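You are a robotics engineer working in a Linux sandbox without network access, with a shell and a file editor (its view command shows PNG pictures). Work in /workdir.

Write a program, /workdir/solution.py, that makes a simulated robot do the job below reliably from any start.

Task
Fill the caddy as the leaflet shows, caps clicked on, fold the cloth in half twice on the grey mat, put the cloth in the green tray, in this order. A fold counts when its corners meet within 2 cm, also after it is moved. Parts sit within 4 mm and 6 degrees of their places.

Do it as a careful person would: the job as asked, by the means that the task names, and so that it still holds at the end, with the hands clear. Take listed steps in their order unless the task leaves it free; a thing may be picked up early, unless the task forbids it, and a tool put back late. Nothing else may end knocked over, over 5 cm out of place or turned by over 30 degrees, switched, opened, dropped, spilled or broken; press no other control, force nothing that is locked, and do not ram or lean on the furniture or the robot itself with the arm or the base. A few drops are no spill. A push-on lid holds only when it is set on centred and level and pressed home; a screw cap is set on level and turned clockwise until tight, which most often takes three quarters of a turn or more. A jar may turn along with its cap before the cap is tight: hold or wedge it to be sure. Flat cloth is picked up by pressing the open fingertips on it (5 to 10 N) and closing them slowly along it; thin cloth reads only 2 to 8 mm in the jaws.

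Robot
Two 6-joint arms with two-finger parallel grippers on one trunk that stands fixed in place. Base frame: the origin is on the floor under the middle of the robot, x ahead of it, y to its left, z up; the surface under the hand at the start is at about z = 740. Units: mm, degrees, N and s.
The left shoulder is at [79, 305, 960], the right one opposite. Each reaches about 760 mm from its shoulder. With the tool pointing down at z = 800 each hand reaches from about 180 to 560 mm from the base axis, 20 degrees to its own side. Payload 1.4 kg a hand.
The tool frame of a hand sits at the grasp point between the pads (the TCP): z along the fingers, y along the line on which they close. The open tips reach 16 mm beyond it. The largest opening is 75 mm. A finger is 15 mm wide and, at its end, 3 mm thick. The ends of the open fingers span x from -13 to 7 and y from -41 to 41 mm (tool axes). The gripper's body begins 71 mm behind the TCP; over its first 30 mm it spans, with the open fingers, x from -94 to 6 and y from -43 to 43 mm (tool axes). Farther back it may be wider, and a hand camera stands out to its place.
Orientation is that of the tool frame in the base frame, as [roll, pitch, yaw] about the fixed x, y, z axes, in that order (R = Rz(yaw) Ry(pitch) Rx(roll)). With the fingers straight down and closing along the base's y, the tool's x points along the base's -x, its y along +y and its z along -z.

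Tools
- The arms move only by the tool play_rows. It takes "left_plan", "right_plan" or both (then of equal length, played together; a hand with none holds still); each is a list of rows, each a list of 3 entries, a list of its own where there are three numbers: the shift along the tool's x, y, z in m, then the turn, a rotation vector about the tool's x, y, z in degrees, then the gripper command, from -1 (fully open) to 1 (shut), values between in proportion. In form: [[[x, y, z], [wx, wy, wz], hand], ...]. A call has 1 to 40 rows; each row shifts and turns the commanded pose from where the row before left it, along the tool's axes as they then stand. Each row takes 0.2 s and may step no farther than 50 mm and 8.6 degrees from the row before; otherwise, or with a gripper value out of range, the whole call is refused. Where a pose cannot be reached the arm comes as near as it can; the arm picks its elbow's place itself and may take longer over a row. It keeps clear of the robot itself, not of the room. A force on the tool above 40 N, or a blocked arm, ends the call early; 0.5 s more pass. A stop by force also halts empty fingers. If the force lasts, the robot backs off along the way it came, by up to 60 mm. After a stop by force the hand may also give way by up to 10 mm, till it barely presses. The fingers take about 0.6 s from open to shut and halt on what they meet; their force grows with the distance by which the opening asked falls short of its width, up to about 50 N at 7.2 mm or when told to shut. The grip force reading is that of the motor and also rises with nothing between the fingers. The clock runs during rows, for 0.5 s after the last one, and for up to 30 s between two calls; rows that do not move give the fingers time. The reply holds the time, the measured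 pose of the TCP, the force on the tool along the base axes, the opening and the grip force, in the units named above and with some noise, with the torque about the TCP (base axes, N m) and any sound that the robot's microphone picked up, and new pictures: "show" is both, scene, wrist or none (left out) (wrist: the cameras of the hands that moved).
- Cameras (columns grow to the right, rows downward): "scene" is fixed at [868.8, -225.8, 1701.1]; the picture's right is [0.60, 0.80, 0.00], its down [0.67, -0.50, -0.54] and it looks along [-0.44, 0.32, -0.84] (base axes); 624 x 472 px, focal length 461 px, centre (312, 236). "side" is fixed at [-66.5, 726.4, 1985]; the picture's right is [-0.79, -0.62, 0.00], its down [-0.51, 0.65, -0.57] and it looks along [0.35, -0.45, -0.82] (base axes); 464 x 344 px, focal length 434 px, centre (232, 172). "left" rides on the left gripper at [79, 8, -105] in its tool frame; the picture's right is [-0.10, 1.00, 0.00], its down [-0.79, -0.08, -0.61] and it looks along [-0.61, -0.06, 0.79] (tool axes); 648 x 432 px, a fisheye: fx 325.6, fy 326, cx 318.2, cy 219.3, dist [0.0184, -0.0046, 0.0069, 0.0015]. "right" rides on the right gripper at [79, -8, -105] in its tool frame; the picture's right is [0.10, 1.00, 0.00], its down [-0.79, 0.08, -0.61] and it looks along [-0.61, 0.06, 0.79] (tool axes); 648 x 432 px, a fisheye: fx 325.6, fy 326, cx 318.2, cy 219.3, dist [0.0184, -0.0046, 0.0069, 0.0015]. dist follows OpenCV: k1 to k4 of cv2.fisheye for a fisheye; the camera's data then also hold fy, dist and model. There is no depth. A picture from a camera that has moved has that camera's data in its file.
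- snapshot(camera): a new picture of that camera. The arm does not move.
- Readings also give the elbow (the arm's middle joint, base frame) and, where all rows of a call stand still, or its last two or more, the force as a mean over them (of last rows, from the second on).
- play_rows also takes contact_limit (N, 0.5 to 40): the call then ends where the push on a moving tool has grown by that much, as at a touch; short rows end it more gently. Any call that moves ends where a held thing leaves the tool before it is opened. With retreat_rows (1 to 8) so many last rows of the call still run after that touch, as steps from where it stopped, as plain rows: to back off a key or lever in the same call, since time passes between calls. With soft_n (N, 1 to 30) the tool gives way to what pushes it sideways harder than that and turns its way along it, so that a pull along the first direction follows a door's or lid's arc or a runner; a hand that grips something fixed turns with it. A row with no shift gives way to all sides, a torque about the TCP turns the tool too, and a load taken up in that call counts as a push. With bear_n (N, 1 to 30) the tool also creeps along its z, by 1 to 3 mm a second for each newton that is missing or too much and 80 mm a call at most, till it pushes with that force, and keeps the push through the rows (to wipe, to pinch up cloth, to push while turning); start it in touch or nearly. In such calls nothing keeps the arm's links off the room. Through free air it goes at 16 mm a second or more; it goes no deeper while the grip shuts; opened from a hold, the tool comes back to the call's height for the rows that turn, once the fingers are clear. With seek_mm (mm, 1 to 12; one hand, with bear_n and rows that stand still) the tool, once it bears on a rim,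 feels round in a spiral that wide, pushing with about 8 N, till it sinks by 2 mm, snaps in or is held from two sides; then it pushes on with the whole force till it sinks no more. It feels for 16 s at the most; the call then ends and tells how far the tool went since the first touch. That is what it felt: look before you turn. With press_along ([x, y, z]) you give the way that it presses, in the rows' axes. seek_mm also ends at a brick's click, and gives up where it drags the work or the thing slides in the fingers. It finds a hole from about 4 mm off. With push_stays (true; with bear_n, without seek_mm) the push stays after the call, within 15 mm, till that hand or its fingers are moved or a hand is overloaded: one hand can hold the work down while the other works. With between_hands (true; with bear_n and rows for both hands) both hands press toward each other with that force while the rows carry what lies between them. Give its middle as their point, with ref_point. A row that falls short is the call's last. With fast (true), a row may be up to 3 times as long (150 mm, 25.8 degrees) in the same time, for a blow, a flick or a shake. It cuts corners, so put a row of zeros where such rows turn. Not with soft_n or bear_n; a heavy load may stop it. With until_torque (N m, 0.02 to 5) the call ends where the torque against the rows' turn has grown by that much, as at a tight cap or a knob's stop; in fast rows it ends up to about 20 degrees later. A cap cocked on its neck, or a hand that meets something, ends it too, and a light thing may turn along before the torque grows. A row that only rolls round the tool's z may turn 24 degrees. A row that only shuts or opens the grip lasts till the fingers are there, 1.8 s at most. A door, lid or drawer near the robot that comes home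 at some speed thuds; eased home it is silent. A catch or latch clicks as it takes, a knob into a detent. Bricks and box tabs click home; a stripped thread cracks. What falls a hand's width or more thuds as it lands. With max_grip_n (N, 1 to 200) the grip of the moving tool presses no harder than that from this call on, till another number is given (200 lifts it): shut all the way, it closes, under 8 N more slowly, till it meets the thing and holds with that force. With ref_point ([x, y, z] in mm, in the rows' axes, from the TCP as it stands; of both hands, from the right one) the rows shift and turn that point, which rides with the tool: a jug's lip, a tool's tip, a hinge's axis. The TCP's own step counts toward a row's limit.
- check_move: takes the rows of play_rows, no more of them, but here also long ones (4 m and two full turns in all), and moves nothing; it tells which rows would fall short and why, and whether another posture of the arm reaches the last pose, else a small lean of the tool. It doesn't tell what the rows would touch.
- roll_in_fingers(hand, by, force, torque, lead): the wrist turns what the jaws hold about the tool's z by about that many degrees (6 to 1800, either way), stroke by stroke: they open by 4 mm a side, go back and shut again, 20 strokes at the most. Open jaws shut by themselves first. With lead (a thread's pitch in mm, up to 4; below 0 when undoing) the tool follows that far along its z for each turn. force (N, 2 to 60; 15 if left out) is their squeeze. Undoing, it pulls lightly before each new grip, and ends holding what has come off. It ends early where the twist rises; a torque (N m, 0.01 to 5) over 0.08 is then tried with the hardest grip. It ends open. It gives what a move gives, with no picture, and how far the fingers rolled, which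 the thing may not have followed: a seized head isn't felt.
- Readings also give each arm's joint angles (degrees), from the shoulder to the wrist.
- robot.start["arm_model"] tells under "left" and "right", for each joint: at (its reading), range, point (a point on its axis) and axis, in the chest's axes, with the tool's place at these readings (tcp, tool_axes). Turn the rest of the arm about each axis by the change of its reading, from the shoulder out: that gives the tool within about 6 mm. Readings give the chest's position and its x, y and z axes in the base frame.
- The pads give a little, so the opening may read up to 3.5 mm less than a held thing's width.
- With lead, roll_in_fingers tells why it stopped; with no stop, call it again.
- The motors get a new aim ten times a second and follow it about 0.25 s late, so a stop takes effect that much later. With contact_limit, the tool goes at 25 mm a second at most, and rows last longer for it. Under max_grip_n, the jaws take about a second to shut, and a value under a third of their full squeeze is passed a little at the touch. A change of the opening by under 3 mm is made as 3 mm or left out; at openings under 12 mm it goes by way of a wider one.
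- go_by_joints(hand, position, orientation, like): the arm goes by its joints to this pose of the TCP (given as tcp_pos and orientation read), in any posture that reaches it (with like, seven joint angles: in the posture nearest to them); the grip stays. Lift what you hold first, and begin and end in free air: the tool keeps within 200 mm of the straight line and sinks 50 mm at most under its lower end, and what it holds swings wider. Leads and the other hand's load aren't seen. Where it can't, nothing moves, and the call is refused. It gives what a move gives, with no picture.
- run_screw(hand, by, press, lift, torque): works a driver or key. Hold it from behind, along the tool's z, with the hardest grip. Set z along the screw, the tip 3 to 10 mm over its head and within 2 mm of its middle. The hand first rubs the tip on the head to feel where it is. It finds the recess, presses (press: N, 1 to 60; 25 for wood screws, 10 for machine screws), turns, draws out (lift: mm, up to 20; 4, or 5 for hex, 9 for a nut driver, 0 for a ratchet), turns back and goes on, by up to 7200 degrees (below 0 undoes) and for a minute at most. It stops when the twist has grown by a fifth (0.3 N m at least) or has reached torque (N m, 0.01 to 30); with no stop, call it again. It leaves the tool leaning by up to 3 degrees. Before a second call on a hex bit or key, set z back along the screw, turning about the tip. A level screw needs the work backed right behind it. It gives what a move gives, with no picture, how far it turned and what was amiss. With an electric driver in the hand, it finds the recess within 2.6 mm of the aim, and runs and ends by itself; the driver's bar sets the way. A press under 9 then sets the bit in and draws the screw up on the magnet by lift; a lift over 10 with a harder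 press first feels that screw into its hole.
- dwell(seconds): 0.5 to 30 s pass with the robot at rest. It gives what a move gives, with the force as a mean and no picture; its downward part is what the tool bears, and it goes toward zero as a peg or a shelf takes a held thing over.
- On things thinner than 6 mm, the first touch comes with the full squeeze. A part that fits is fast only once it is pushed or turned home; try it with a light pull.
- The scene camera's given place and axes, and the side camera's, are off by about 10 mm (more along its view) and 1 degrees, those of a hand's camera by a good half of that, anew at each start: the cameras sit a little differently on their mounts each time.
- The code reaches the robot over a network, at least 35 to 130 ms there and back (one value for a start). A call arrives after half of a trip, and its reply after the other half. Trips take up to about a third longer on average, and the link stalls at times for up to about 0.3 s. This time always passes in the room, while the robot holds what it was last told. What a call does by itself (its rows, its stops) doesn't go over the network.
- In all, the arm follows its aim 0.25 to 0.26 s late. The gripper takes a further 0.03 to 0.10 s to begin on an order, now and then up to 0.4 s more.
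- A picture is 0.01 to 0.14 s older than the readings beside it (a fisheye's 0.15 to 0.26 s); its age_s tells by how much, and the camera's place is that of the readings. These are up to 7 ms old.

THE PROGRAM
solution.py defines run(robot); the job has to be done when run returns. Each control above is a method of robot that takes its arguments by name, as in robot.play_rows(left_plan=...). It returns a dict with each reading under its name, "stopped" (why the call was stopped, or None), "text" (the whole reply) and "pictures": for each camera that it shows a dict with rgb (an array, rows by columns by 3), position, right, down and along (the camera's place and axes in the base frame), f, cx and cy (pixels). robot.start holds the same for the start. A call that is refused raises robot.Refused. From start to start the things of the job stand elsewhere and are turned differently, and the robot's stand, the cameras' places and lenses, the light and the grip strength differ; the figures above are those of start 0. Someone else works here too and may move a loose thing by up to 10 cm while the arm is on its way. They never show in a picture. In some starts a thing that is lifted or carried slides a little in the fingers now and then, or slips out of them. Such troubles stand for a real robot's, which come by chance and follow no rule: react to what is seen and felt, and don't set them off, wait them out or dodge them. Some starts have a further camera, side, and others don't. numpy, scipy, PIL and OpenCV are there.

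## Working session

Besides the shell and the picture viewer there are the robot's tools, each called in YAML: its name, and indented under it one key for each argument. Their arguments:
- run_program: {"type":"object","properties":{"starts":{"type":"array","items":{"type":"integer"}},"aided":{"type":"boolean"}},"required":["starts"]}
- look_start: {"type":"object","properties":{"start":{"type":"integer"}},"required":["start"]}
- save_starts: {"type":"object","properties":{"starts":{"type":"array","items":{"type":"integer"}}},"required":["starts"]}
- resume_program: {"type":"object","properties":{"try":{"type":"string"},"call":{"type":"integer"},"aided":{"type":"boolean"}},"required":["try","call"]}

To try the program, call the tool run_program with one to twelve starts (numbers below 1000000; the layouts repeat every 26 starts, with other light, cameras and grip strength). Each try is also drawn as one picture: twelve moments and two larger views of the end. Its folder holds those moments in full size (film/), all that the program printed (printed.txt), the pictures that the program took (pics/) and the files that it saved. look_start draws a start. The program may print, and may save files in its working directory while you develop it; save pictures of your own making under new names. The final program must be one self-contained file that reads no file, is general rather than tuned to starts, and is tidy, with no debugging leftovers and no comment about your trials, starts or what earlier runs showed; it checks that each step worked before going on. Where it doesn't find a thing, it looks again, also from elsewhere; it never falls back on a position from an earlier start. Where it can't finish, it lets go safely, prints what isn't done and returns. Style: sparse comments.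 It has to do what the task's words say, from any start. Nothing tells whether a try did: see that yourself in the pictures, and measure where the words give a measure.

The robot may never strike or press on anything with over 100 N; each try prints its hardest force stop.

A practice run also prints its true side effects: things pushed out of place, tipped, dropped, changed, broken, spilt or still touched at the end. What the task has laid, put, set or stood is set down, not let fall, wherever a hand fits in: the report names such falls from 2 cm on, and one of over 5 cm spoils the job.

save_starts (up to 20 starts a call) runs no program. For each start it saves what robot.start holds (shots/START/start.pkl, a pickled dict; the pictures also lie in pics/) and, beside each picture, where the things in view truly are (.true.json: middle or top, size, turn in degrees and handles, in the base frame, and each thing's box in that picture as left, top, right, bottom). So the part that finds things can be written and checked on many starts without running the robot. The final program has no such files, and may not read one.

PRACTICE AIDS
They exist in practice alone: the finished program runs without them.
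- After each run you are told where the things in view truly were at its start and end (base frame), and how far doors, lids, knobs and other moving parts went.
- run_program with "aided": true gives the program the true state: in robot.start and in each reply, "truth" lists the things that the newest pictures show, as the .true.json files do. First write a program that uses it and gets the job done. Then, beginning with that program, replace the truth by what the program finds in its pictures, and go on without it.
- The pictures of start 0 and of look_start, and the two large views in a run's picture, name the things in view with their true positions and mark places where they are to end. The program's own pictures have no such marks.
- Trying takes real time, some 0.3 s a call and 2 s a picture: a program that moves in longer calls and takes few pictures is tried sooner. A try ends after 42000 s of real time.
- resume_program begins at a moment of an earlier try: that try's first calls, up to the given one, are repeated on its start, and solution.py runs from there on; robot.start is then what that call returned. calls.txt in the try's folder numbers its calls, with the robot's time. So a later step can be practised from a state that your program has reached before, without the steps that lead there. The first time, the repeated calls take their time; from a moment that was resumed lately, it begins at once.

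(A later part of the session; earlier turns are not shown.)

run_program:
  starts: [0,1,2,4,5,13,15,18,20,22,23,24]
  aided: true

```text
start 0: the program ran to its end; ended at 589 s after 263 calls; force stops 0; side effects: none; picture: runs/149_start0/film.png
truly, at the start (base frame, mm): marker caddy middle [598.0, 318.0, 764.0], turned 62.0 degrees; black marker middle [373.0, 447.0, 755.0], turned -90.0 degrees; blue marker middle [373.0, 535.0, 755.0], turned -90.0 degrees; red marker middle [373.0, 405.0, 755.0], turned -90.0 degrees; green marker middle [373.0, 491.0, 755.0], turned -90.0 degrees; board eraser middle [590.0, 507.0, 755.0], turned 161.0 degrees; board spray bottle middle [312.0, 299.0, 798.0], turned 27.0 degrees; black marker cap middle [473.0, 379.0, 750.0], turned 96.0 degrees; blue marker cap middle [448.0, 322.0, 750.0], turned 25.0 degrees; red marker cap middle [458.0, 271.0, 750.0], turned -10.0 degrees; green marker cap middle [359.0, 366.0, 750.0], turned -173.0 degrees; cloth middle [445.0, 37.0, 744.0], its own corners [[273.0, 169.0, 741.0], [312.0, -134.0, 743.0], [617.0, -90.0, 743.0], [580.0, 196.0, 743.0]], 99% lying open; grey mat top [484.0, 45.0, 742.0], turned -90.0 degrees; tray top [589.0, -276.0, 744.0], turned -92.0 degrees
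truly, at the end (base frame, mm): marker caddy middle [598.0, 318.0, 764.0], turned 62.0 degrees; black marker middle [373.0, 447.0, 755.0], turned -90.0 degrees; blue marker middle [373.0, 535.0, 755.0], turned -90.0 degrees; red marker middle [373.0, 405.0, 755.0], turned -90.0 degrees; green marker middle [373.0, 491.0, 755.0], turned -90.0 degrees; board eraser middle [590.0, 507.0, 755.0], turned 161.0 degrees; board spray bottle middle [646.0, 363.0, 805.0], turned -69.0 degrees; black marker cap middle [473.0, 379.0, 750.0], turned 96.0 degrees; blue marker cap middle [448.0, 322.0, 750.0], turned 25.0 degrees; red marker cap middle [458.0, 271.0, 750.0], turned -10.0 degrees; green marker cap middle [359.0, 366.0, 750.0], turned -173.0 degrees; cloth middle [610.0, -305.0, 758.0], its own corners [[669.0, -387.0, 760.0], [667.0, -376.0, 762.0], [671.0, -352.0, 749.0], [657.0, -385.0, 776.0]], 22% lying open; grey mat top [484.0, 45.0, 742.0], turned -90.0 degrees; tray top [578.0, -283.0, 744.0], turned -94.0 degrees
calls 263 real 1101

start 1: the program ran to its end; ended at 562 s after 263 calls; force stops 0; side effects: none; picture: runs/149_start1/film.png
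truly, at the start (base frame, mm): marker caddy middle [689.0, 77.0, 763.0], turned -174.0 degrees; black marker middle [473.0, 147.0, 755.0], turned -90.0 degrees; blue marker middle [473.0, 235.0, 755.0], turned -90.0 degrees; red marker middle [473.0, 105.0, 755.0], turned -90.0 degrees; green marker middle [473.0, 191.0, 755.0], turned -90.0 degrees; board eraser middle [657.0, 225.0, 755.0], turned -103.0 degrees; board spray bottle middle [375.0, -120.0, 798.0], turned -109.0 degrees; black marker cap middle [454.0, 25.0, 750.0], turned 161.0 degrees; blue marker cap middle [392.0, -14.0, 750.0], turned -91.0 degrees; red marker cap middle [631.0, -65.0, 752.0], turned -139.0 degrees; green marker cap middle [362.0, 231.0, 750.0], turned 118.0 degrees; cloth middle [613.0, -254.0, 744.0], its own corners [[433.0, -133.0, 743.0], [491.0, -433.0, 743.0], [792.0, -370.0, 741.0], [738.0, -86.0, 743.0]], 99% lying open; grey mat top [584.0, -255.0, 742.0], turned -90.0 degrees; tray top [654.0, -588.0, 744.0], turned -84.0 degrees
truly, at the end (base frame, mm): marker caddy middle [689.0, 77.0, 763.0], turned -174.0 degrees; black marker middle [473.0, 147.0, 755.0], turned -90.0 degrees; blue marker middle [473.0, 235.0, 755.0], turned -90.0 degrees; red marker middle [473.0, 105.0, 755.0], turned -90.0 degrees; green marker middle [473.0, 191.0, 755.0], turned -90.0 degrees; board eraser middle [657.0, 225.0, 755.0], turned -103.0 degrees; board spray bottle middle [628.0, 91.0, 804.0], turned -63.0 degrees; black marker cap middle [454.0, 25.0, 750.0], turned 161.0 degrees; blue marker cap middle [392.0, -14.0, 750.0], turned -91.0 degrees; red marker cap middle [506.0, 77.0, 750.0], turned -58.0 degrees; green marker cap middle [362.0, 231.0, 750.0], turned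 118.0 degrees; cloth middle [642.0, -589.0, 758.0], its own corners [[689.0, -691.0, 745.0], [694.0, -662.0, 748.0], [716.0, -509.0, 762.0], [669.0, -697.0, 772.0]], 24% lying open; grey mat top [584.0, -255.0, 742.0], turned -90.0 degrees; tray top [632.0, -590.0, 744.0], turned -103.0 degrees
calls 263 real 971

start 2: the program ran to its end; ended at 572 s after 252 calls; force stops 0; side effects: none; picture: runs/149_start2/film.png
truly, at the start (base frame, mm): marker caddy middle [621.0, 293.0, 763.0], turned 115.0 degrees; black marker middle [373.0, 397.0, 755.0], turned -90.0 degrees; blue marker middle [373.0, 485.0, 755.0], turned -90.0 degrees; red marker middle [373.0, 355.0, 755.0], turned -90.0 degrees; green marker middle [373.0, 441.0, 755.0], turned -90.0 degrees; board eraser middle [516.0, 470.0, 755.0], turned 110.0 degrees; board spray bottle middle [448.0, 219.0, 798.0], turned 57.0 degrees; black marker cap middle [411.0, 278.0, 750.0], turned 159.0 degrees; blue marker cap middle [315.0, 304.0, 750.0], turned 10.0 degrees; red marker cap middle [389.0, 217.0, 750.0], turned 65.0 degrees; green marker cap middle [287.0, 60.0, 751.0], turned -91.0 degrees; cloth middle [471.0, -35.0, 744.0], its own corners [[303.0, 101.0, 743.0], [333.0, -202.0, 743.0], [639.0, -167.0, 743.0], [611.0, 120.0, 743.0]], 99% lying open; grey mat top [484.0, -5.0, 742.0], turned -90.0 degrees; tray top [602.0, -321.0, 744.0], turned -103.0 degrees
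truly, at the end (base frame, mm): marker caddy middle [621.0, 293.0, 763.0], turned 115.0 degrees; black marker middle [373.0, 397.0, 755.0], turned -90.0 degrees; blue marker middle [373.0, 485.0, 755.0], turned -90.0 degrees; red marker middle [373.0, 355.0, 755.0], turned -90.0 degrees; green marker middle [373.0, 441.0, 755.0], turned -90.0 degrees; board eraser middle [516.0, 470.0, 755.0], turned 110.0 degrees; board spray bottle middle [613.0, 358.0, 804.0], turned 63.0 degrees; black marker cap middle [411.0, 278.0, 750.0], turned 159.0 degrees; blue marker cap middle [315.0, 304.0, 750.0], turned 10.0 degrees; red marker cap middle [389.0, 217.0, 750.0], turned 65.0 degrees; green marker cap middle [286.0, 15.0, 751.0], turned 101.0 degrees; cloth middle [589.0, -333.0, 750.0], its own corners [[654.0, -413.0, 758.0], [649.0, -407.0, 751.0], [650.0, -411.0, 745.0], [649.0, -412.0, 757.0]], 25% lying open; grey mat top [484.0, -5.0, 742.0], turned -90.0 degrees; tray top [583.0, -319.0, 744.0], turned -97.0 degrees
calls 252 real 917

start 4: the program ran to its end; ended at 562 s after 252 calls; force stops 0; side effects: none; picture: runs/149_start4/film.png
truly, at the start (base frame, mm): marker caddy middle [601.0, 348.0, 763.0], turned 131.0 degrees; black marker middle [373.0, 447.0, 755.0], turned -90.0 degrees; blue marker middle [373.0, 535.0, 755.0], turned -90.0 degrees; red marker middle [373.0, 405.0, 755.0], turned -90.0 degrees; green marker middle [373.0, 491.0, 755.0], turned -90.0 degrees; board eraser middle [580.0, 525.0, 755.0], turned 60.0 degrees; board spray bottle middle [388.0, 284.0, 798.0], turned -156.0 degrees; black marker cap middle [320.0, 331.0, 750.0], turned -85.0 degrees; blue marker cap middle [431.0, 357.0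, 750.0], turned -128.0 degrees; red marker cap middle [476.0, 251.0, 751.0], turned 85.0 degrees; green marker cap middle [487.0, 554.0, 750.0], turned 136.0 degrees; cloth middle [511.0, 55.0, 744.0], its own corners [[341.0, 189.0, 743.0], [376.0, -115.0, 743.0], [681.0, -74.0, 743.0], [648.0, 213.0, 743.0]], 99% lying open; grey mat top [484.0, 45.0, 742.0], turned -90.0 degrees; tray top [662.0, -274.0, 744.0], turned -88.0 degrees
truly, at the end (base frame, mm): marker caddy middle [601.0, 348.0, 763.0], turned 131.0 degrees; black marker middle [373.0, 447.0, 755.0], turned -90.0 degrees; blue marker middle [373.0, 535.0, 755.0], turned -90.0 degrees; red marker middle [373.0, 405.0, 755.0], turned -90.0 degrees; green marker middle [373.0, 491.0, 755.0], turned -90.0 degrees; board eraser middle [580.0, 525.0, 755.0], turned 60.0 degrees; board spray bottle middle [574.0, 407.0, 804.0], turned -103.0 degrees; black marker cap middle [320.0, 331.0, 750.0], turned -85.0 degrees; blue marker cap middle [431.0, 357.0, 750.0], turned -128.0 degrees; red marker cap middle [476.0, 251.0, 751.0], turned 85.0 degrees; green marker cap middle [487.0, 554.0, 750.0], turned 136.0 degrees; cloth middle [644.0, -301.0, 748.0], its own corners [[726.0, -367.0, 751.0], [724.0, -366.0, 750.0], [725.0, -354.0, 745.0], [726.0, -357.0, 751.0]], 26% lying open; grey mat top [484.0, 45.0, 742.0], turned -90.0 degrees; tray top [644.0, -282.0, 744.0], turned -90.0 degrees
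calls 252 real 919

start 5: the program ran to its end; ended at 165 s after 67 calls; force stops 0; side effects: wb cloth is still touched; picture: runs/149_start5/film.png
truly, at the start (base frame, mm): marker caddy middle [531.0, 163.0, 764.0], turned -99.0 degrees; black marker middle [323.0, 297.0, 755.0], turned -90.0 degrees; blue marker middle [323.0, 385.0, 755.0], turned -90.0 degrees; red marker middle [323.0, 255.0, 755.0], turned -90.0 degrees; green marker middle [323.0, 341.0, 755.0], turned -90.0 degrees; board eraser middle [517.0, 336.0, 755.0], turned -20.0 degrees; board spray bottle middle [419.0, 202.0, 798.0], turned -156.0 degrees; black marker cap middle [343.0, 101.0, 751.0], turned 99.0 degrees; blue marker cap middle [231.0, 158.0, 750.0], turned -84.0 degrees; red marker cap middle [426.0, 338.0, 750.0], turned -93.0 degrees; green marker cap middle [353.0, 176.0, 750.0], turned -27.0 degrees; cloth middle [416.0, -91.0, 744.0], its own corners [[245.0, 42.0, 743.0], [282.0, -262.0, 743.0], [587.0, -219.0, 743.0], [552.0, 67.0, 746.0]], 99% lying open; grey mat top [434.0, -105.0, 742.0], turned -90.0 degrees; tray top [625.0, -400.0, 744.0], turned -85.0 degrees
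truly, at the end (base frame, mm): marker caddy middle [531.0, 163.0, 764.0], turned -99.0 degrees; black marker middle [323.0, 297.0, 755.0], turned -90.0 degrees; blue marker middle [323.0, 385.0, 755.0], turned -90.0 degrees; red marker middle [323.0, 255.0, 755.0], turned -90.0 degrees; green marker middle [323.0, 341.0, 755.0], turned -90.0 degrees; board eraser middle [517.0, 336.0, 755.0], turned -20.0 degrees; board spray bottle middle [419.0, 202.0, 798.0], turned -156.0 degrees; black marker cap middle [343.0, 101.0, 751.0], turned 99.0 degrees; blue marker cap middle [231.0, 158.0, 750.0], turned -84.0 degrees; red marker cap middle [426.0, 338.0, 750.0], turned -93.0 degrees; green marker cap middle [353.0, 176.0, 750.0], turned -27.0 degrees; cloth middle [357.0, -79.0, 751.0], its own corners [[370.0, 15.0, 772.0], [393.0, -200.0, 765.0], [432.0, -242.0, 743.0], [422.0, 65.0, 743.0]], 43% lying open; grey mat top [434.0, -105.0, 742.0], turned -90.0 degrees; tray top [625.0, -400.0, 744.0], turned -85.0 degrees; green tray middle [625.0, -400.0, 755.0], turned -85.0 degrees; leaflet middle [754.0, 142.0, 873.0], turned -86.0 degrees
calls 67 real 433

start 13: the program ran to its end; ended at 474 s after 204 calls; force stops 0; side effects: none; picture: runs/149_start13/film.png
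truly, at the start (base frame, mm): marker caddy middle [539.0, 350.0, 763.0], turned -90.0 degrees; black marker middle [373.0, 447.0, 755.0], turned -90.0 degrees; blue marker middle [373.0, 535.0, 755.0], turned -90.0 degrees; red marker middle [373.0, 405.0, 755.0], turned -90.0 degrees; green marker middle [373.0, 491.0, 755.0], turned -90.0 degrees; board eraser middle [590.0, 506.0, 755.0], turned 178.0 degrees; board spray bottle middle [324.0, 269.0, 798.0], turned -22.0 degrees; black marker cap middle [297.0, 352.0, 750.0], turned -135.0 degrees; blue marker cap middle [408.0, 255.0, 750.0], turned 131.0 degrees; red marker cap middle [680.0, 458.0, 750.0], turned -103.0 degrees; green marker cap middle [641.0, 355.0, 750.0], turned -53.0 degrees; cloth middle [471.0, 13.0, 744.0], its own corners [[302.0, 149.0, 743.0], [333.0, -155.0, 743.0], [639.0, -118.0, 743.0], [610.0, 169.0, 743.0]], 99% lying open; grey mat top [484.0, 45.0, 742.0], turned -90.0 degrees; tray top [588.0, -255.0, 744.0], turned -91.0 degrees
truly, at the end (base frame, mm): marker caddy middle [539.0, 350.0, 763.0], turned -90.0 degrees; black marker middle [373.0, 447.0, 755.0], turned -90.0 degrees; blue marker middle [373.0, 535.0, 755.0], turned -90.0 degrees; red marker middle [373.0, 405.0, 755.0], turned -90.0 degrees; green marker middle [373.0, 491.0, 755.0], turned -90.0 degrees; board eraser middle [590.0, 506.0, 755.0], turned 178.0 degrees; board spray bottle middle [517.0, 290.0, 804.0], turned -76.0 degrees; black marker cap middle [297.0, 352.0, 750.0], turned -135.0 degrees; blue marker cap middle [408.0, 255.0, 750.0], turned 131.0 degrees; red marker cap middle [680.0, 458.0, 750.0], turned -103.0 degrees; green marker cap middle [641.0, 355.0, 750.0], turned -53.0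 degrees; cloth middle [596.0, -268.0, 749.0], its own corners [[659.0, -345.0, 748.0], [660.0, -343.0, 747.0], [662.0, -343.0, 745.0], [660.0, -345.0, 753.0]], 26% lying open; grey mat top [484.0, 45.0, 742.0], turned -90.0 degrees; tray top [586.0, -259.0, 744.0], turned -93.0 degrees
calls 204 real 785

start 15: the program ran to its end; ended at 440 s after 205 calls; force stops 0; side effects: none; picture: runs/149_start15/film.png
truly, at the start (base frame, mm): marker caddy middle [584.0, 212.0, 764.0], turned 44.0 degrees; black marker middle [373.0, 347.0, 755.0], turned -90.0 degrees; blue marker middle [373.0, 435.0, 755.0], turned -90.0 degrees; red marker middle [373.0, 305.0, 755.0], turned -90.0 degrees; green marker middle [373.0, 391.0, 755.0], turned -90.0 degrees; board eraser middle [639.0, 396.0, 755.0], turned -171.0 degrees; board spray bottle middle [513.0, 364.0, 798.0], turned -111.0 degrees; black marker cap middle [440.0, 250.0, 750.0], turned 77.0 degrees; blue marker cap middle [390.0, 174.0, 750.0], turned -156.0 degrees; red marker cap middle [291.0, 245.0, 750.0], turned 103.0 degrees; green marker cap middle [272.0, 350.0, 750.0], turned 65.0 degrees; cloth middle [450.0, -87.0, 744.0], its own corners [[284.0, 52.0, 743.0], [309.0, -252.0, 743.0], [616.0, -221.0, 743.0], [592.0, 67.0, 743.0]], 99% lying open; grey mat top [484.0, -55.0, 742.0], turned -90.0 degrees; tray top [641.0, -386.0, 744.0], turned -89.0 degrees
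truly, at the end (base frame, mm): marker caddy middle [613.0, 122.0, 765.0], turned 34.0 degrees; black marker middle [373.0, 347.0, 755.0], turned -90.0 degrees; blue marker middle [373.0, 435.0, 755.0], turned -90.0 degrees; red marker middle [373.0, 305.0, 755.0], turned -90.0 degrees; green marker middle [373.0, 391.0, 755.0], turned -90.0 degrees; board eraser middle [639.0, 396.0, 755.0], turned -171.0 degrees; board spray bottle middle [513.0, 364.0, 798.0], turned -111.0 degrees; black marker cap middle [440.0, 250.0, 750.0], turned 77.0 degrees; blue marker cap middle [390.0, 174.0, 750.0], turned -156.0 degrees; red marker cap middle [291.0, 245.0, 750.0], turned 103.0 degrees; green marker cap middle [272.0, 350.0, 750.0], turned 65.0 degrees; cloth middle [640.0, -400.0, 748.0], its own corners [[714.0, -470.0, 752.0], [712.0, -471.0, 751.0], [712.0, -469.0, 745.0], [711.0, -467.0, 760.0]], 26% lying open; grey mat top [484.0, -55.0, 742.0], turned -90.0 degrees; tray top [635.0, -389.0, 744.0], turned -90.0 degrees
calls 205 real 783

start 18: the program ran to its end; ended at 773 s after 308 calls; force stops 0; side effects: none; picture: runs/149_start18/film.png
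truly, at the start (base frame, mm): marker caddy middle [691.0, 256.0, 763.0], turned 2.0 degrees; black marker middle [473.0, 397.0, 755.0], turned -90.0 degrees; blue marker middle [473.0, 485.0, 755.0], turned -90.0 degrees; red marker middle [473.0, 355.0, 755.0], turned -90.0 degrees; green marker middle [473.0, 441.0, 755.0], turned -90.0 degrees; board eraser middle [718.0, 420.0, 755.0], turned 51.0 degrees; board spray bottle middle [516.0, 222.0, 798.0], turned 91.0 degrees; black marker cap middle [392.0, 222.0, 750.0], turned -145.0 degrees; blue marker cap middle [440.0, 222.0, 750.0], turned -79.0 degrees; red marker cap middle [358.0, 466.0, 750.0], turned -42.0 degrees; green marker cap middle [533.0, 302.0, 750.0], turned -52.0 degrees; cloth middle [584.0, -5.0, 744.0], its own corners [[413.0, 127.0, 743.0], [450.0, -176.0, 743.0], [755.0, -132.0, 743.0], [720.0, 153.0, 743.0]], 99% lying open; grey mat top [584.0, -5.0, 742.0], turned -90.0 degrees; tray top [759.0, -339.0, 744.0], turned -96.0 degrees
truly, at the end (base frame, mm): marker caddy middle [691.0, 256.0, 763.0], turned 2.0 degrees; black marker middle [473.0, 397.0, 755.0], turned -90.0 degrees; blue marker middle [473.0, 485.0, 755.0], turned -90.0 degrees; red marker middle [473.0, 355.0, 755.0], turned -90.0 degrees; green marker middle [473.0, 441.0, 755.0], turned -90.0 degrees; board eraser middle [718.0, 420.0, 755.0], turned 51.0 degrees; board spray bottle middle [751.0, 238.0, 804.0], turned 34.0 degrees; black marker cap middle [392.0, 222.0, 750.0], turned -145.0 degrees; blue marker cap middle [440.0, 222.0, 750.0], turned -79.0 degrees; red marker cap middle [358.0, 466.0, 750.0], turned -42.0 degrees; green marker cap middle [533.0, 302.0, 750.0], turned -52.0 degrees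; cloth middle [736.0, -353.0, 748.0], its own corners [[814.0, -431.0, 748.0], [794.0, -429.0, 750.0], [795.0, -426.0, 746.0], [816.0, -420.0, 753.0]], 28% lying open; grey mat top [584.0, -5.0, 742.0], turned -90.0 degrees; tray top [732.0, -346.0, 744.0], turned -97.0 degrees
calls 308 real 1094

start 20: the program ran to its end; ended at 825 s after 418 calls; force stops 0; side effects: none; picture: runs/149_start20/film.png
truly, at the start (base frame, mm): marker caddy middle [478.0, 255.0, 763.0], turned -85.0 degrees; black marker middle [323.0, 347.0, 755.0], turned -90.0 degrees; blue marker middle [323.0, 435.0, 755.0], turned -90.0 degrees; red marker middle [323.0, 305.0, 755.0], turned -90.0 degrees; green marker middle [323.0, 391.0, 755.0], turned -90.0 degrees; board eraser middle [468.0, 405.0, 755.0], turned 8.0 degrees; board spray bottle middle [364.0, 215.0, 798.0], turned -176.0 degrees; black marker cap middle [289.0, 151.0, 750.0], turned 169.0 degrees; blue marker cap middle [383.0, 150.0, 750.0], turned 16.0 degrees; red marker cap middle [564.0, 329.0, 750.0], turned -90.0 degrees; green marker cap middle [579.0, 263.0, 750.0], turned -129.0 degrees; cloth middle [396.0, -65.0, 744.0], its own corners [[214.0, 51.0, 741.0], [278.0, -247.0, 743.0], [578.0, -176.0, 743.0], [517.0, 106.0, 743.0]], 99% lying open; grey mat top [434.0, -55.0, 742.0], turned -90.0 degrees; tray top [592.0, -380.0, 744.0], turned -102.0 degrees
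truly, at the end (base frame, mm): marker caddy middle [478.0, 255.0, 763.0], turned -85.0 degrees; black marker middle [323.0, 347.0, 755.0], turned -90.0 degrees; blue marker middle [323.0, 435.0, 755.0], turned -90.0 degrees; red marker middle [323.0, 305.0, 755.0], turned -90.0 degrees; green marker middle [323.0, 391.0, 755.0], turned -90.0 degrees; board eraser middle [468.0, 405.0, 755.0], turned 8.0 degrees; board spray bottle middle [462.0, 194.0, 804.0], turned 167.0 degrees; black marker cap middle [289.0, 151.0, 750.0], turned 169.0 degrees; blue marker cap middle [383.0, 150.0, 750.0], turned 16.0 degrees; red marker cap middle [564.0, 329.0, 750.0], turned -90.0 degrees; green marker cap middle [579.0, 263.0, 750.0], turned -129.0 degrees; cloth middle [633.0, -418.0, 763.0], its own corners [[688.0, -480.0, 788.0], [634.0, -484.0, 747.0], [661.0, -471.0, 748.0], [649.0, -470.0, 773.0]], 16% lying open; grey mat top [434.0, -55.0, 742.0], turned -90.0 degrees; tray top [591.0, -384.0, 744.0], turned -93.0 degrees; green tray middle [591.0, -384.0, 755.0], turned -93.0 degrees; blue charging module middle [509.0, -540.0, 762.0], turned -87.0 degrees
calls 418 real 1551

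start 22: the program ran to its end; ended at 445 s after 223 calls; force stops 0; side effects: none; picture: runs/149_start22/film.png
truly, at the start (base frame, mm): marker caddy middle [589.0, 200.0, 763.0], turned -90.0 degrees; black marker middle [423.0, 297.0, 755.0], turned -90.0 degrees; blue marker middle [423.0, 385.0, 755.0], turned -90.0 degrees; red marker middle [423.0, 255.0, 755.0], turned -90.0 degrees; green marker middle [423.0, 341.0, 755.0], turned -90.0 degrees; board eraser middle [595.0, 369.0, 755.0], turned -155.0 degrees; board spray bottle middle [480.0, 180.0, 798.0], turned -35.0 degrees; black marker cap middle [350.0, 95.0, 750.0], turned 29.0 degrees; blue marker cap middle [322.0, 309.0, 750.0], turned 0.0 degrees; red marker cap middle [674.0, 239.0, 750.0], turned 13.0 degrees; green marker cap middle [475.0, 123.0, 750.0], turned -176.0 degrees; cloth middle [582.0, -85.0, 744.0], its own corners [[408.0, 44.0, 743.0], [451.0, -259.0, 743.0], [755.0, -209.0, 741.0], [715.0, 77.0, 743.0]], 99% lying open; grey mat top [534.0, -105.0, 742.0], turned -90.0 degrees; tray top [609.0, -443.0, 744.0], turned -91.0 degrees
truly, at the end (base frame, mm): marker caddy middle [589.0, 200.0, 763.0], turned -90.0 degrees; black marker middle [423.0, 297.0, 755.0], turned -90.0 degrees; blue marker middle [423.0, 385.0, 755.0], turned -90.0 degrees; red marker middle [423.0, 255.0, 755.0], turned -90.0 degrees; green marker middle [423.0, 341.0, 755.0], turned -90.0 degrees; board eraser middle [595.0, 369.0, 755.0], turned -155.0 degrees; board spray bottle middle [480.0, 180.0, 798.0], turned -35.0 degrees; black marker cap middle [350.0, 95.0, 750.0], turned 29.0 degrees; blue marker cap middle [322.0, 309.0, 750.0], turned 0.0 degrees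; red marker cap middle [674.0, 239.0, 750.0], turned 13.0 degrees; green marker cap middle [475.0, 123.0, 750.0], turned -176.0 degrees; cloth middle [603.0, -456.0, 748.0], its own corners [[682.0, -529.0, 751.0], [673.0, -530.0, 749.0], [670.0, -526.0, 745.0], [671.0, -517.0, 765.0]], 26% lying open; grey mat top [534.0, -105.0, 742.0], turned -90.0 degrees; tray top [598.0, -441.0, 744.0], turned -92.0 degrees
calls 223 real 849

start 23: the program ran to its end; ended at 480 s after 229 calls; force stops 0; side effects: none; picture: runs/149_start23/film.png
truly, at the start (base frame, mm): marker caddy middle [540.0, 184.0, 763.0], turned -91.0 degrees; black marker middle [373.0, 297.0, 755.0], turned -90.0 degrees; blue marker middle [373.0, 385.0, 755.0], turned -90.0 degrees; red marker middle [373.0, 255.0, 755.0], turned -90.0 degrees; green marker middle [373.0, 341.0, 755.0], turned -90.0 degrees; board eraser middle [633.0, 368.0, 755.0], turned -149.0 degrees; board spray bottle middle [518.0, 320.0, 798.0], turned -155.0 degrees; black marker cap middle [306.0, 106.0, 750.0], turned 169.0 degrees; blue marker cap middle [408.0, 153.0, 750.0], turned 133.0 degrees; red marker cap middle [688.0, 108.0, 750.0], turned 177.0 degrees; green marker cap middle [425.0, 99.0, 750.0], turned -174.0 degrees; cloth middle [439.0, -120.0, 744.0], its own corners [[269.0, 13.0, 741.0], [304.0, -290.0, 743.0], [609.0, -248.0, 743.0], [576.0, 38.0, 743.0]], 99% lying open; grey mat top [484.0, -105.0, 742.0], turned -90.0 degrees; tray top [595.0, -416.0, 744.0], turned -98.0 degrees
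truly, at the end (base frame, mm): marker caddy middle [540.0, 184.0, 763.0], turned -91.0 degrees; black marker middle [373.0, 297.0, 755.0], turned -90.0 degrees; blue marker middle [373.0, 385.0, 755.0], turned -90.0 degrees; red marker middle [373.0, 255.0, 755.0], turned -90.0 degrees; green marker middle [373.0, 341.0, 755.0], turned -90.0 degrees; board eraser middle [633.0, 368.0, 755.0], turned -149.0 degrees; board spray bottle middle [518.0, 320.0, 798.0], turned -155.0 degrees; black marker cap middle [306.0, 106.0, 750.0], turned 169.0 degrees; blue marker cap middle [408.0, 153.0, 750.0], turned 133.0 degrees; red marker cap middle [688.0, 108.0, 750.0], turned 177.0 degrees; green marker cap middle [425.0, 99.0, 750.0], turned -174.0 degrees; cloth middle [573.0, -415.0, 754.0], its own corners [[654.0, -499.0, 747.0], [620.0, -461.0, 747.0], [605.0, -470.0, 745.0], [647.0, -500.0, 764.0]], 27% lying open; grey mat top [484.0, -105.0, 742.0], turned -90.0 degrees; tray top [587.0, -418.0, 744.0], turned -99.0 degrees
calls 229 real 896

start 24: the program ran to its end; ended at 516 s after 239 calls; force stops 0; side effects: none; picture: runs/149_start24/film.png
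truly, at the start (base frame, mm): marker caddy middle [494.0, 211.0, 763.0], turned -103.0 degrees; black marker middle [323.0, 297.0, 755.0], turned -90.0 degrees; blue marker middle [323.0, 385.0, 755.0], turned -90.0 degrees; red marker middle [323.0, 255.0, 755.0], turned -90.0 degrees; green marker middle [323.0, 341.0, 755.0], turned -90.0 degrees; board eraser middle [544.0, 371.0, 755.0], turned -23.0 degrees; board spray bottle middle [612.0, 156.0, 798.0], turned 4.0 degrees; black marker cap middle [314.0, 115.0, 750.0], turned 28.0 degrees; blue marker cap middle [235.0, 128.0, 750.0], turned -21.0 degrees; red marker cap middle [294.0, 151.0, 750.0], turned -113.0 degrees; green marker cap middle [276.0, 432.0, 750.0], turned -65.0 degrees; cloth middle [481.0, -129.0, 744.0], its own corners [[315.0, 10.0, 743.0], [340.0, -294.0, 743.0], [647.0, -263.0, 741.0], [623.0, 24.0, 743.0]], 99% lying open; grey mat top [434.0, -105.0, 742.0], turned -90.0 degrees; tray top [644.0, -424.0, 744.0], turned -105.0 degrees
truly, at the end (base frame, mm): marker caddy middle [494.0, 211.0, 763.0], turned -103.0 degrees; black marker middle [323.0, 297.0, 755.0], turned -90.0 degrees; blue marker middle [323.0, 385.0, 755.0], turned -90.0 degrees; red marker middle [323.0, 255.0, 755.0], turned -90.0 degrees; green marker middle [323.0, 341.0, 755.0], turned -90.0 degrees; board eraser middle [544.0, 371.0, 755.0], turned -23.0 degrees; board spray bottle middle [461.0, 158.0, 804.0], turned -116.0 degrees; black marker cap middle [314.0, 115.0, 750.0], turned 28.0 degrees; blue marker cap middle [235.0, 128.0, 750.0], turned -21.0 degrees; red marker cap middle [294.0, 151.0, 750.0], turned -113.0 degrees; green marker cap middle [276.0, 432.0, 750.0], turned -65.0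 degrees; cloth middle [624.0, -440.0, 748.0], its own corners [[681.0, -525.0, 752.0], [678.0, -527.0, 751.0], [677.0, -524.0, 745.0], [685.0, -522.0, 751.0]], 27% lying open; grey mat top [434.0, -105.0, 742.0], turned -90.0 degrees; tray top [622.0, -425.0, 744.0], turned -106.0 degrees
calls 239 real 898
```

```bash
cd /workdir && ./uv.sh 149 FOLD_AGAIN gripped freed STOW; sed -i 's/" c2 "/" c[23][013] "/g; s/NR>1{sub(\/c2 \\\[\[^\]\]\*\\\]\/,"")}/$1==p{sub(\/c.. \\[[^]]*\\]\/,"");printf "%s;",$0;next}{p=$1}/' det.sh; bash det.sh 149; python3 t62.py 'runs/149_start*'; grep -ah "swing" runs/149_start*/out.txt
```

```text
0: deep(42,48,50),doubtTrue F1 -3,0|-7,8 F2 8,-6,8|4,6,7|-11,-16,19 S29/26 gripped 13,-5,1|11,-4,4|-12,-8,6 S26/26 gripped 16,-1,17|16,0,5|-10,-3,20 S30/26 gripped 25,-1,-1|17,3,7|13,-4,30 S33/25 freed 25,-23,11|16,-18,13|16,-33,27 S45/36 STOW 27,-23,11|16,-18,13|18,-31,27 S45/36
1: deep(42,48,50),doubtTrue F1 8,-2|-6,3 F2 6,23,5|-5,8,1|-8,2,15 S26/24 gripped 5,2,3|1,1,1|1,-1,31 S31/6 freed 187,-64,-43|175,-65,-49|182,-85,-23 S203/201 STOW 173,-63,-17|146,-52,-14|175,-84,10 S194/194
2: deep(42,48,50),doubtTrue F1 -5,-9|-7,9 F2 4,4,3|-5,2,2|0,-1,5 S9/9 gripped 4,1,4|-5,1,1|-1,-1,4 S9/8 freed 4,2,13|-4,1,6|0,-1,12 S14/8 STOW 4,2,13|-4,1,6|0,-1,12 S14/8
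4: deep(42,48,50),doubtTrue F1 -3,-8|-3,6 F2 6,3,3|1,8,1|-3,3,6 S9/8 gripped 1,0,10|0,0,1|-8,1,15 S17/9 freed 6,1,12|2,-1,6|-6,7,9 S13/13 STOW 11,-6,6|10,-7,5|4,-1,6 S14/13
5: deep(42,48,50),doubtTrue STUCK a pose was out of reach
13: deep(42,48,50),doubtTrue F1 -7,-10|-10,1 F2 -1,-6,3|-8,-1,2|-3,-3,5 S8/8 gripped -4,-1,1|-8,-1,1|-2,-1,2 S8/8 freed -1,-4,3|-1,-1,2|0,-3,8 S8/4 STOW -1,-4,3|-1,-1,2|0,-3,8 S8/4
15: deep(42,48,50),doubtTrue F1 1,-13|-7,1 F2 1,10,4|-1,0,4|-4,5,13 S14/10 gripped 0,0,2|-1,1,1|-5,1,5 S7/5 freed 1,1,9|1,-1,7|-3,1,16 S16/4 STOW 2,1,7|1,-1,6|-2,1,15 S15/4
18: deep(42,48,50),doubtTrue F1 -8,-11|-10,2 F2 9,9,2|-5,2,2|-6,2,16 S22/17 gripped 6,0,5|-17,1,16|-5,1,17 S25/23 freed 11,-1,7|-8,0,14|4,16,15 S22/20 STOW 15,13,2|2,-2,4|6,21,7 S24/24
20: deep(42,48,50),doubtTrue F1 1,-7|-47,31 F2 -1,16,4|-8,-8,5|-22,1,15 S28/25 gripped 1,11,22|-5,11,7|-29,-11,34 S46/36 gripped -2,1,23|-1,-1,8|-30,-23,29 S47/37 gripped -4,3,34|-10,-17,2|-39,-21,12 S47/44 gripped -4,-11,24|-29,-36,19|-48,-20,10 S53/52 freed 25,13,40|-8,-28,-1|-9,-8,25 S67/53 STUCK the cloth does not lie in the tray
22: deep(42,48,50),doubtTrue F1 -3,-10|-5,5 F2 11,-1,3|1,6,1|-8,6,22 S27/20 gripped 6,-2,10|-1,-1,1|-25,-1,30 S39/32 freed 7,4,9|2,2,7|-16,7,28 S33/23 STOW 9,8,6|6,0,4|-6,6,20 S22/16
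23: deep(42,48,50),doubtTrue F1 13,-7|2,19 F2 -1,1,9|-9,21,12|-5,-12,21 S34/33 gripped -1,-1,6|-12,16,14|1,-1,5 S25/21 freed 54,25,7|2,23,6|51,17,20 S60/60 STOW 53,22,2|2,18,2|49,16,19 S57/57
24: deep(42,48,50),doubtTrue F1 -5,-7|-7,5 F2 -1,1,3|-1,1,2|-3,3,5 S6/4 gripped -2,1,2|-2,1,2|-6,1,5 S8/6 freed 0,1,12|0,0,11|-3,4,11 S12/5 STOW 4,2,7|3,-1,6|4,8,6 S10/9
0:  c21 [-1 0] o [-1 -5] t [-10 -6] [-11 1]; c30 [2 -1] o [1 1] t [-3 4] [-2 2]; c23 [-1 0] o [13 0] t [-7 15] [-13 1];  o [17 -7] t [-5 -2] [-11 -16];
1:  c21 [2 -1] o [1 -0] t [-6 -2] [-7 -0];  o [222 211] t [218 210] [-0 7];  o [219 216] t [215 215] [-0 7]; c23 [2 -1] o [15 10] t [1 -11] [-7 -2];  o [15 16] t [4 -3] [-7 4];  o [173 -110] t [162 -109] [161 -118];
13:  c21 [1 1] o [-1 1] t [-9 -4] [-8 -6]; c30 [1 -2] o [0 -2] t [-11 -3] [-12 -2]; c23 [1 1] o [4 -3] t [-4 -4] [-4 -6];  o [4 -3] t [-2 -3] [-3 -3];  o [0 -3] t [-3 -4] [0 -3];
15:  c21 [1 1] o [5 -5] t [-3 -10] [-4 -8];  o [4 -2] t [-3 -2] [-5 -5]; c30 [1 -1] o [1 -3] t [-9 -10] [-8 -10]; c23 [1 1] o [4 1] t [-15 -1] [-16 -1];  o [7 6] t [-4 5] [-5 5];  o [7 6] t [-4 6] [-5 5];  o [7 6] t [-3 5] [-4 4];  o [7 6] t [-4 6] [-4 5];  o [1 1] t [-3 2] [-3 1];
18:  c21 [-0 -1] o [5 5] t [-4 0] [-8 -6]; c30 [2 -3] o [1 -0] t [-12 -3] [-13 -3]; c23 [-0 -1] o [10 8] t [-5 1] [-6 2];  o [22 17] t [11 24] [8 21];
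2:  c21 [1 2] o [-1 -1] t [-9 -4] [-10 -1]; c30 [2 -2] o [0 -1] t [-17 -17] [-23 -2];  o [1 -1] t [-14 8] [-14 9];  o [1 -1] t [-9 -5] [-10 -3]; c23 [1 2] o [8 1] t [-13 4] [-14 4];  o [9 1] t [-1 -5] [-1 -8];  o [6 2] t [-1 -1] [-0 -1];  o [3 1] t [-3 -1] [0 -1];
20:  c21 [2 0] o [26 -13] t [8 -23] [-4 -7];  o [22 -10] t [-26 19] [-3 10];  o [18 -24] t [9 -17] [-40 -31];  o [14 -18] t [7 -21] [-45 -27];  o [12 -17] t [-5 2] [-50 -21];  o [210 217] t [190 188] [-21 50];  o [211 217] t [190 211] [-21 50];  o [214 214] t [191 218] [-19 51];  o [216 213] t [192 221] [-18 53];  o [218 202] t [197 217] [-18 53]; c23 [2 0] o [20 13] t [-39 -11] [-40 -12];  o [21 13] t [-33 -9] [-34 -9];  o [23 14] t [-21 -3] [-24 -3];  o [23 14] t [-20 -3] [-22 -3];  o [24 14] t [-18 -2] [-22 -2];
22:  c21 [1 0] o [2 -3] t [-5 -3] [-7 -1];  o [216 217] t [207 214] [-1 7]; c23 [1 0] o [3 -2] t [-9 -10] [-35 -13];  o [2 2] t [-23 0] [-26 1];  o [10 3] t [-10 5] [-13 7];  o [14 2] t [-2 2] [-8 6];  o [7 4] t [-12 6] [-16 7];  o [12 6] t [-3 8] [-7 8];
23:  c21 [1 1] o [-0 -1] t [-13 -9] [-18 2];  o [3 3] t [-6 6] [-11 16];  o [220 219] t [181 233] [16 11];  o [224 214] t [194 225] [16 11];  o [228 209] t [204 222] [16 11]; c23 [1 1] o [4 4] t [-18 8] [-29 -11];  o [4 4] t [-15 2] [-20 -15];  o [11 2] t [-1 2] [-6 -12];  o [53 21] t [47 21] [50 17];
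24:  c21 [2 1] o [2 -1] t [-6 -3] [-8 -2];  o [217 216] t [209 216] [-2 8]; c23 [2 1] o [2 -1] t [-5 -1] [-12 -4];  o [2 -1] t [-5 0] [-9 -2];  o [2 -1] t [-5 -1] [-6 0];  o [3 0] t [-2 2] [-3 3];  o [2 -0] t [-20 -13] [-3 5];  o [12 10] t [3 15] [6 17];  o [7 1] t [0 5] [2 7];
4:  c21 [1 0] o [1 0] t [-5 1] [-6 2]; c30 [3 -3] o [1 -2] t [-7 -5] [-8 -4]; c23 [1 0] o [2 3] t [-31 -1] [-31 -1];  o [6 5] t [-17 -0] [-17 -1];  o [6 5] t [-4 7] [-4 7];  o [8 2] t [-3 2] [-3 3];  o [9 -6] t [-5 2] [-3 3];  o [11 -9] t [0 -3] [2 -1];
149/13  op2.7 v  1 | -3,25 f-40,11 | 27,13 | 10, 6 | 10, 4 | 11, 4 f-15, 4 | 14, 6
149/20  op2.9 v -9 | -0,18 f-46, 9 |  2, 6 |-29, 7 |-29, 8 |-29, 8 f-10, 3 |-28, 7
149/2   op2.6 v  2 | -5,25 f-44,11 | 18,12 | -5, 8 | -6, 4 | -6, 4 f-12, 4 | -0, 8
149/24  op2.4 v-12 |  0,26 f-45,10 | 28, 8 | -1, 7 | -0, 3 | -0, 3 f-11, 4 | -2, 8
149/4   op2.3 v  2 | -1,14 f-43, 8 | 11, 8 |-19, 8 |-21, 8 |-20, 8 f-10, 3 |-18, 8
149/15  op3.3 v  1 | -0, 9 f-44,10 | -1,19 | -2,10 | -3, 4 | -2, 2 f-11, 5 | -4,15
149/18  op2.6 v -1 | -1,10 f-46,12 | 12,20 |  5,12 |  7, 3 |  8, 3 f-10, 7 |  6,17
149/1   op3.1 v -9 |  1, 9 f-41,11 |  1, 9 | -2, 8 | -3, 5 | -2, 4 f-11, 5 |  5,18
149/23  op4.3 v -5 | -0,11 f-47,11 |  1,18 |-16,20 |-13,17 |-13,17 f-13, 2 |-14,19
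149/0   op5.0 v -5 |  2,11 f-43,11 |  1, 8 |  0, 9 |  1, 6 |  1, 6 f-14, 5 |  2,21
149/22  op2.7 v  4 |  0,10 f-54,11 |  1,21 |-23,23 |-24,24 |-24,24 f-10, 2 |-23,24
   swing 1.00 [-0.3 -0.2  0.2] tilt 42 true [42]
   swing 0.98 [-0.5  0.9  0.5] tilt 13 true [11]
   swing 0.70 [-0.1  3.5  0.3] tilt 56 true [54]
   swing 1.00 [-1.1 -0.3  0.8] tilt 15 true [15]
   swing 0.96 [-2.2 11.3  5.4] tilt 78 true [71]
   swing 1.00 [ -0.1 -13.4   0.2] tilt 15 true [14]
   swing 1.00 [ -2.4 -14.7   2.7] tilt 39 true [54]
   swing 1.00 [ 1.5  4.  -2.3] tilt 46 true [54]
   swing 1.00 [  2.6 -14.1  -3.4] tilt 62 true [69]
   swing 0.33 [ 0.  35.9 -0. ] tilt 87 true [69]
   swing 1.00 [  3. -15.  -3.] tilt 58 true [65]
   swing 0.94 [ 2.9  2.5 -2.3] tilt 58 true [64]
   swing 0.95 [-0.2  1.9  0.3] tilt 59 true [58]
   swing 0.95 [-1.6 -1.8  1.1] tilt 20 true [23]
   swing 1.00 [ 0.1  0.6 -0.1] tilt 13 true [13]
   swing 0.98 [-0.1 -0.2 -0.1] tilt 11 true [12]
   swing 0.92 [-0.7  0.5  1.3] tilt 40 true [40]
```

```bash
cd /workdir && cat zo.sh; python3 - <<'EOF'
import cv2,glob,numpy as np
ims=[]
for r in '149_start13 149_start2 149_start4 147_start8 147_start10 149_start15 149_start0 149_start18 148_start4 148_start18'.split():
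    f=sorted(glob.glob(f'runs/{r}/v_*raised.jpg'))[-1];im=cv2.resize(cv2.imread(f)[130:290,230:410],None,fx=1.7,fy=1.7,interpolation=cv2.INTER_CUBIC);im=np.uint8(255*(im/255.)**.6);cv2.putText(im,r,(3,12),0,.45,(0,255,255),1);ims.append(im)
cv2.imwrite('tmp/a.png',np.vstack([np.hstack(ims[k:k+5]) for k in (0,5)]))
EOF
```

```text
#!/bin/bash
# zo.sh cols globs : zoom on the cloth's tip in wrist pictures
python3 - "$@" <<'PY'
import glob,cv2,sys,numpy as np
from mont import mont
F=[f for g in sys.argv[2:] for f in sorted(glob.glob('runs/'+g))];ims=[]
for f in F:
    im=cv2.imread(f)[30:270,204:444];l=cv2.cvtColor(im,cv2.COLOR_BGR2LAB);l[...,0]=cv2.createCLAHE(4,(2,2)).apply(l[...,0])
    ims.append(cv2.resize(cv2.cvtColor(l,cv2.COLOR_LAB2BGR),(330,330),interpolation=cv2.INTER_CUBIC))
mont(ims,int(sys.argv[1]),'tmp/a.png',1,[f[5:8]+'.'+f.split('/')[1].split('start')[1]+f.split('/')[-1][5:-4] for f in F])
PY
```

View /workdir/tmp/a.png

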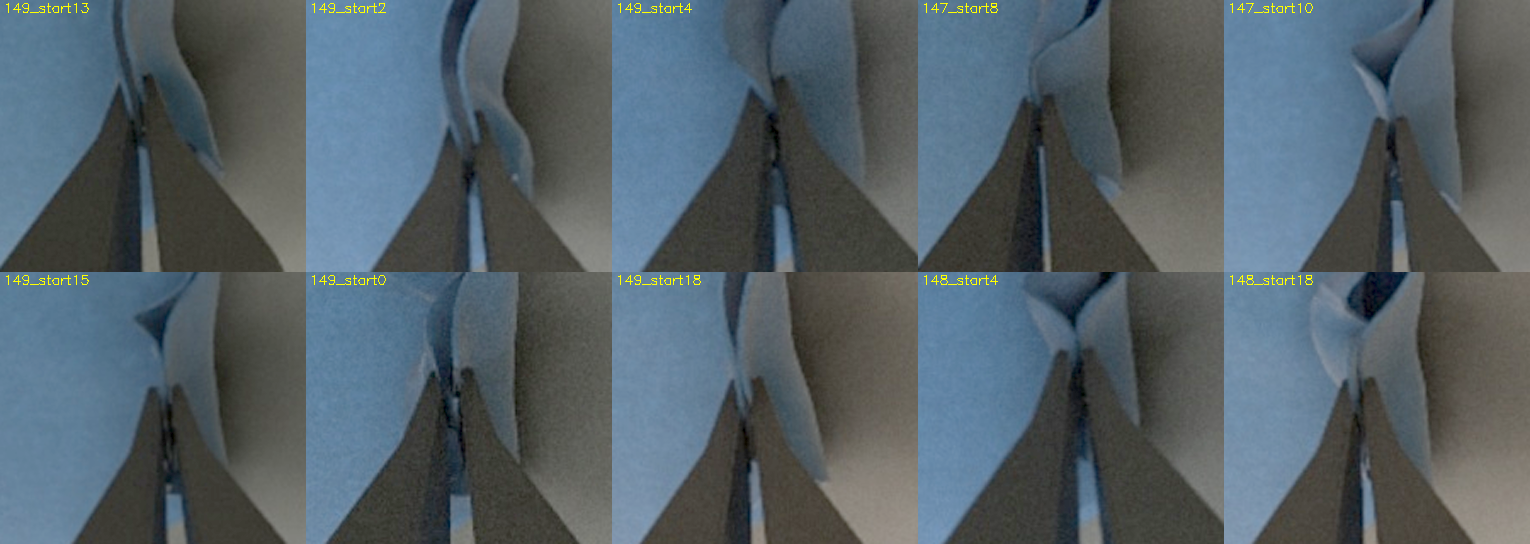

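```bash
cd /workdir && wc -l src/* && ls runs | tail -3 && cat var.sh
```

```text
   116 src/a_kin.py
   109 src/b_shapes.py
   130 src/c_arm.py
   178 src/d_view.py
   155 src/e_calib.py
   238 src/f_things.py
   145 src/g_motion.py
   105 src/h_survey.py
   193 src/i_plan.py
   326 src/j_hands.py
   145 src/k_caddy.py
   212 src/l_pinch.py
   339 src/m_cloth.py
    39 src/n_run.py
  2430 total
149_start24
149_start4
149_start5
#!/bin/bash
# var.sh FROM 'variants' builds...
echo "$1" > tmp/from; echo "$2" > tmp/variants; rm -rf tmp/lock; mkdir tmp/lock; shift 2; python3 build.py "$@"
```

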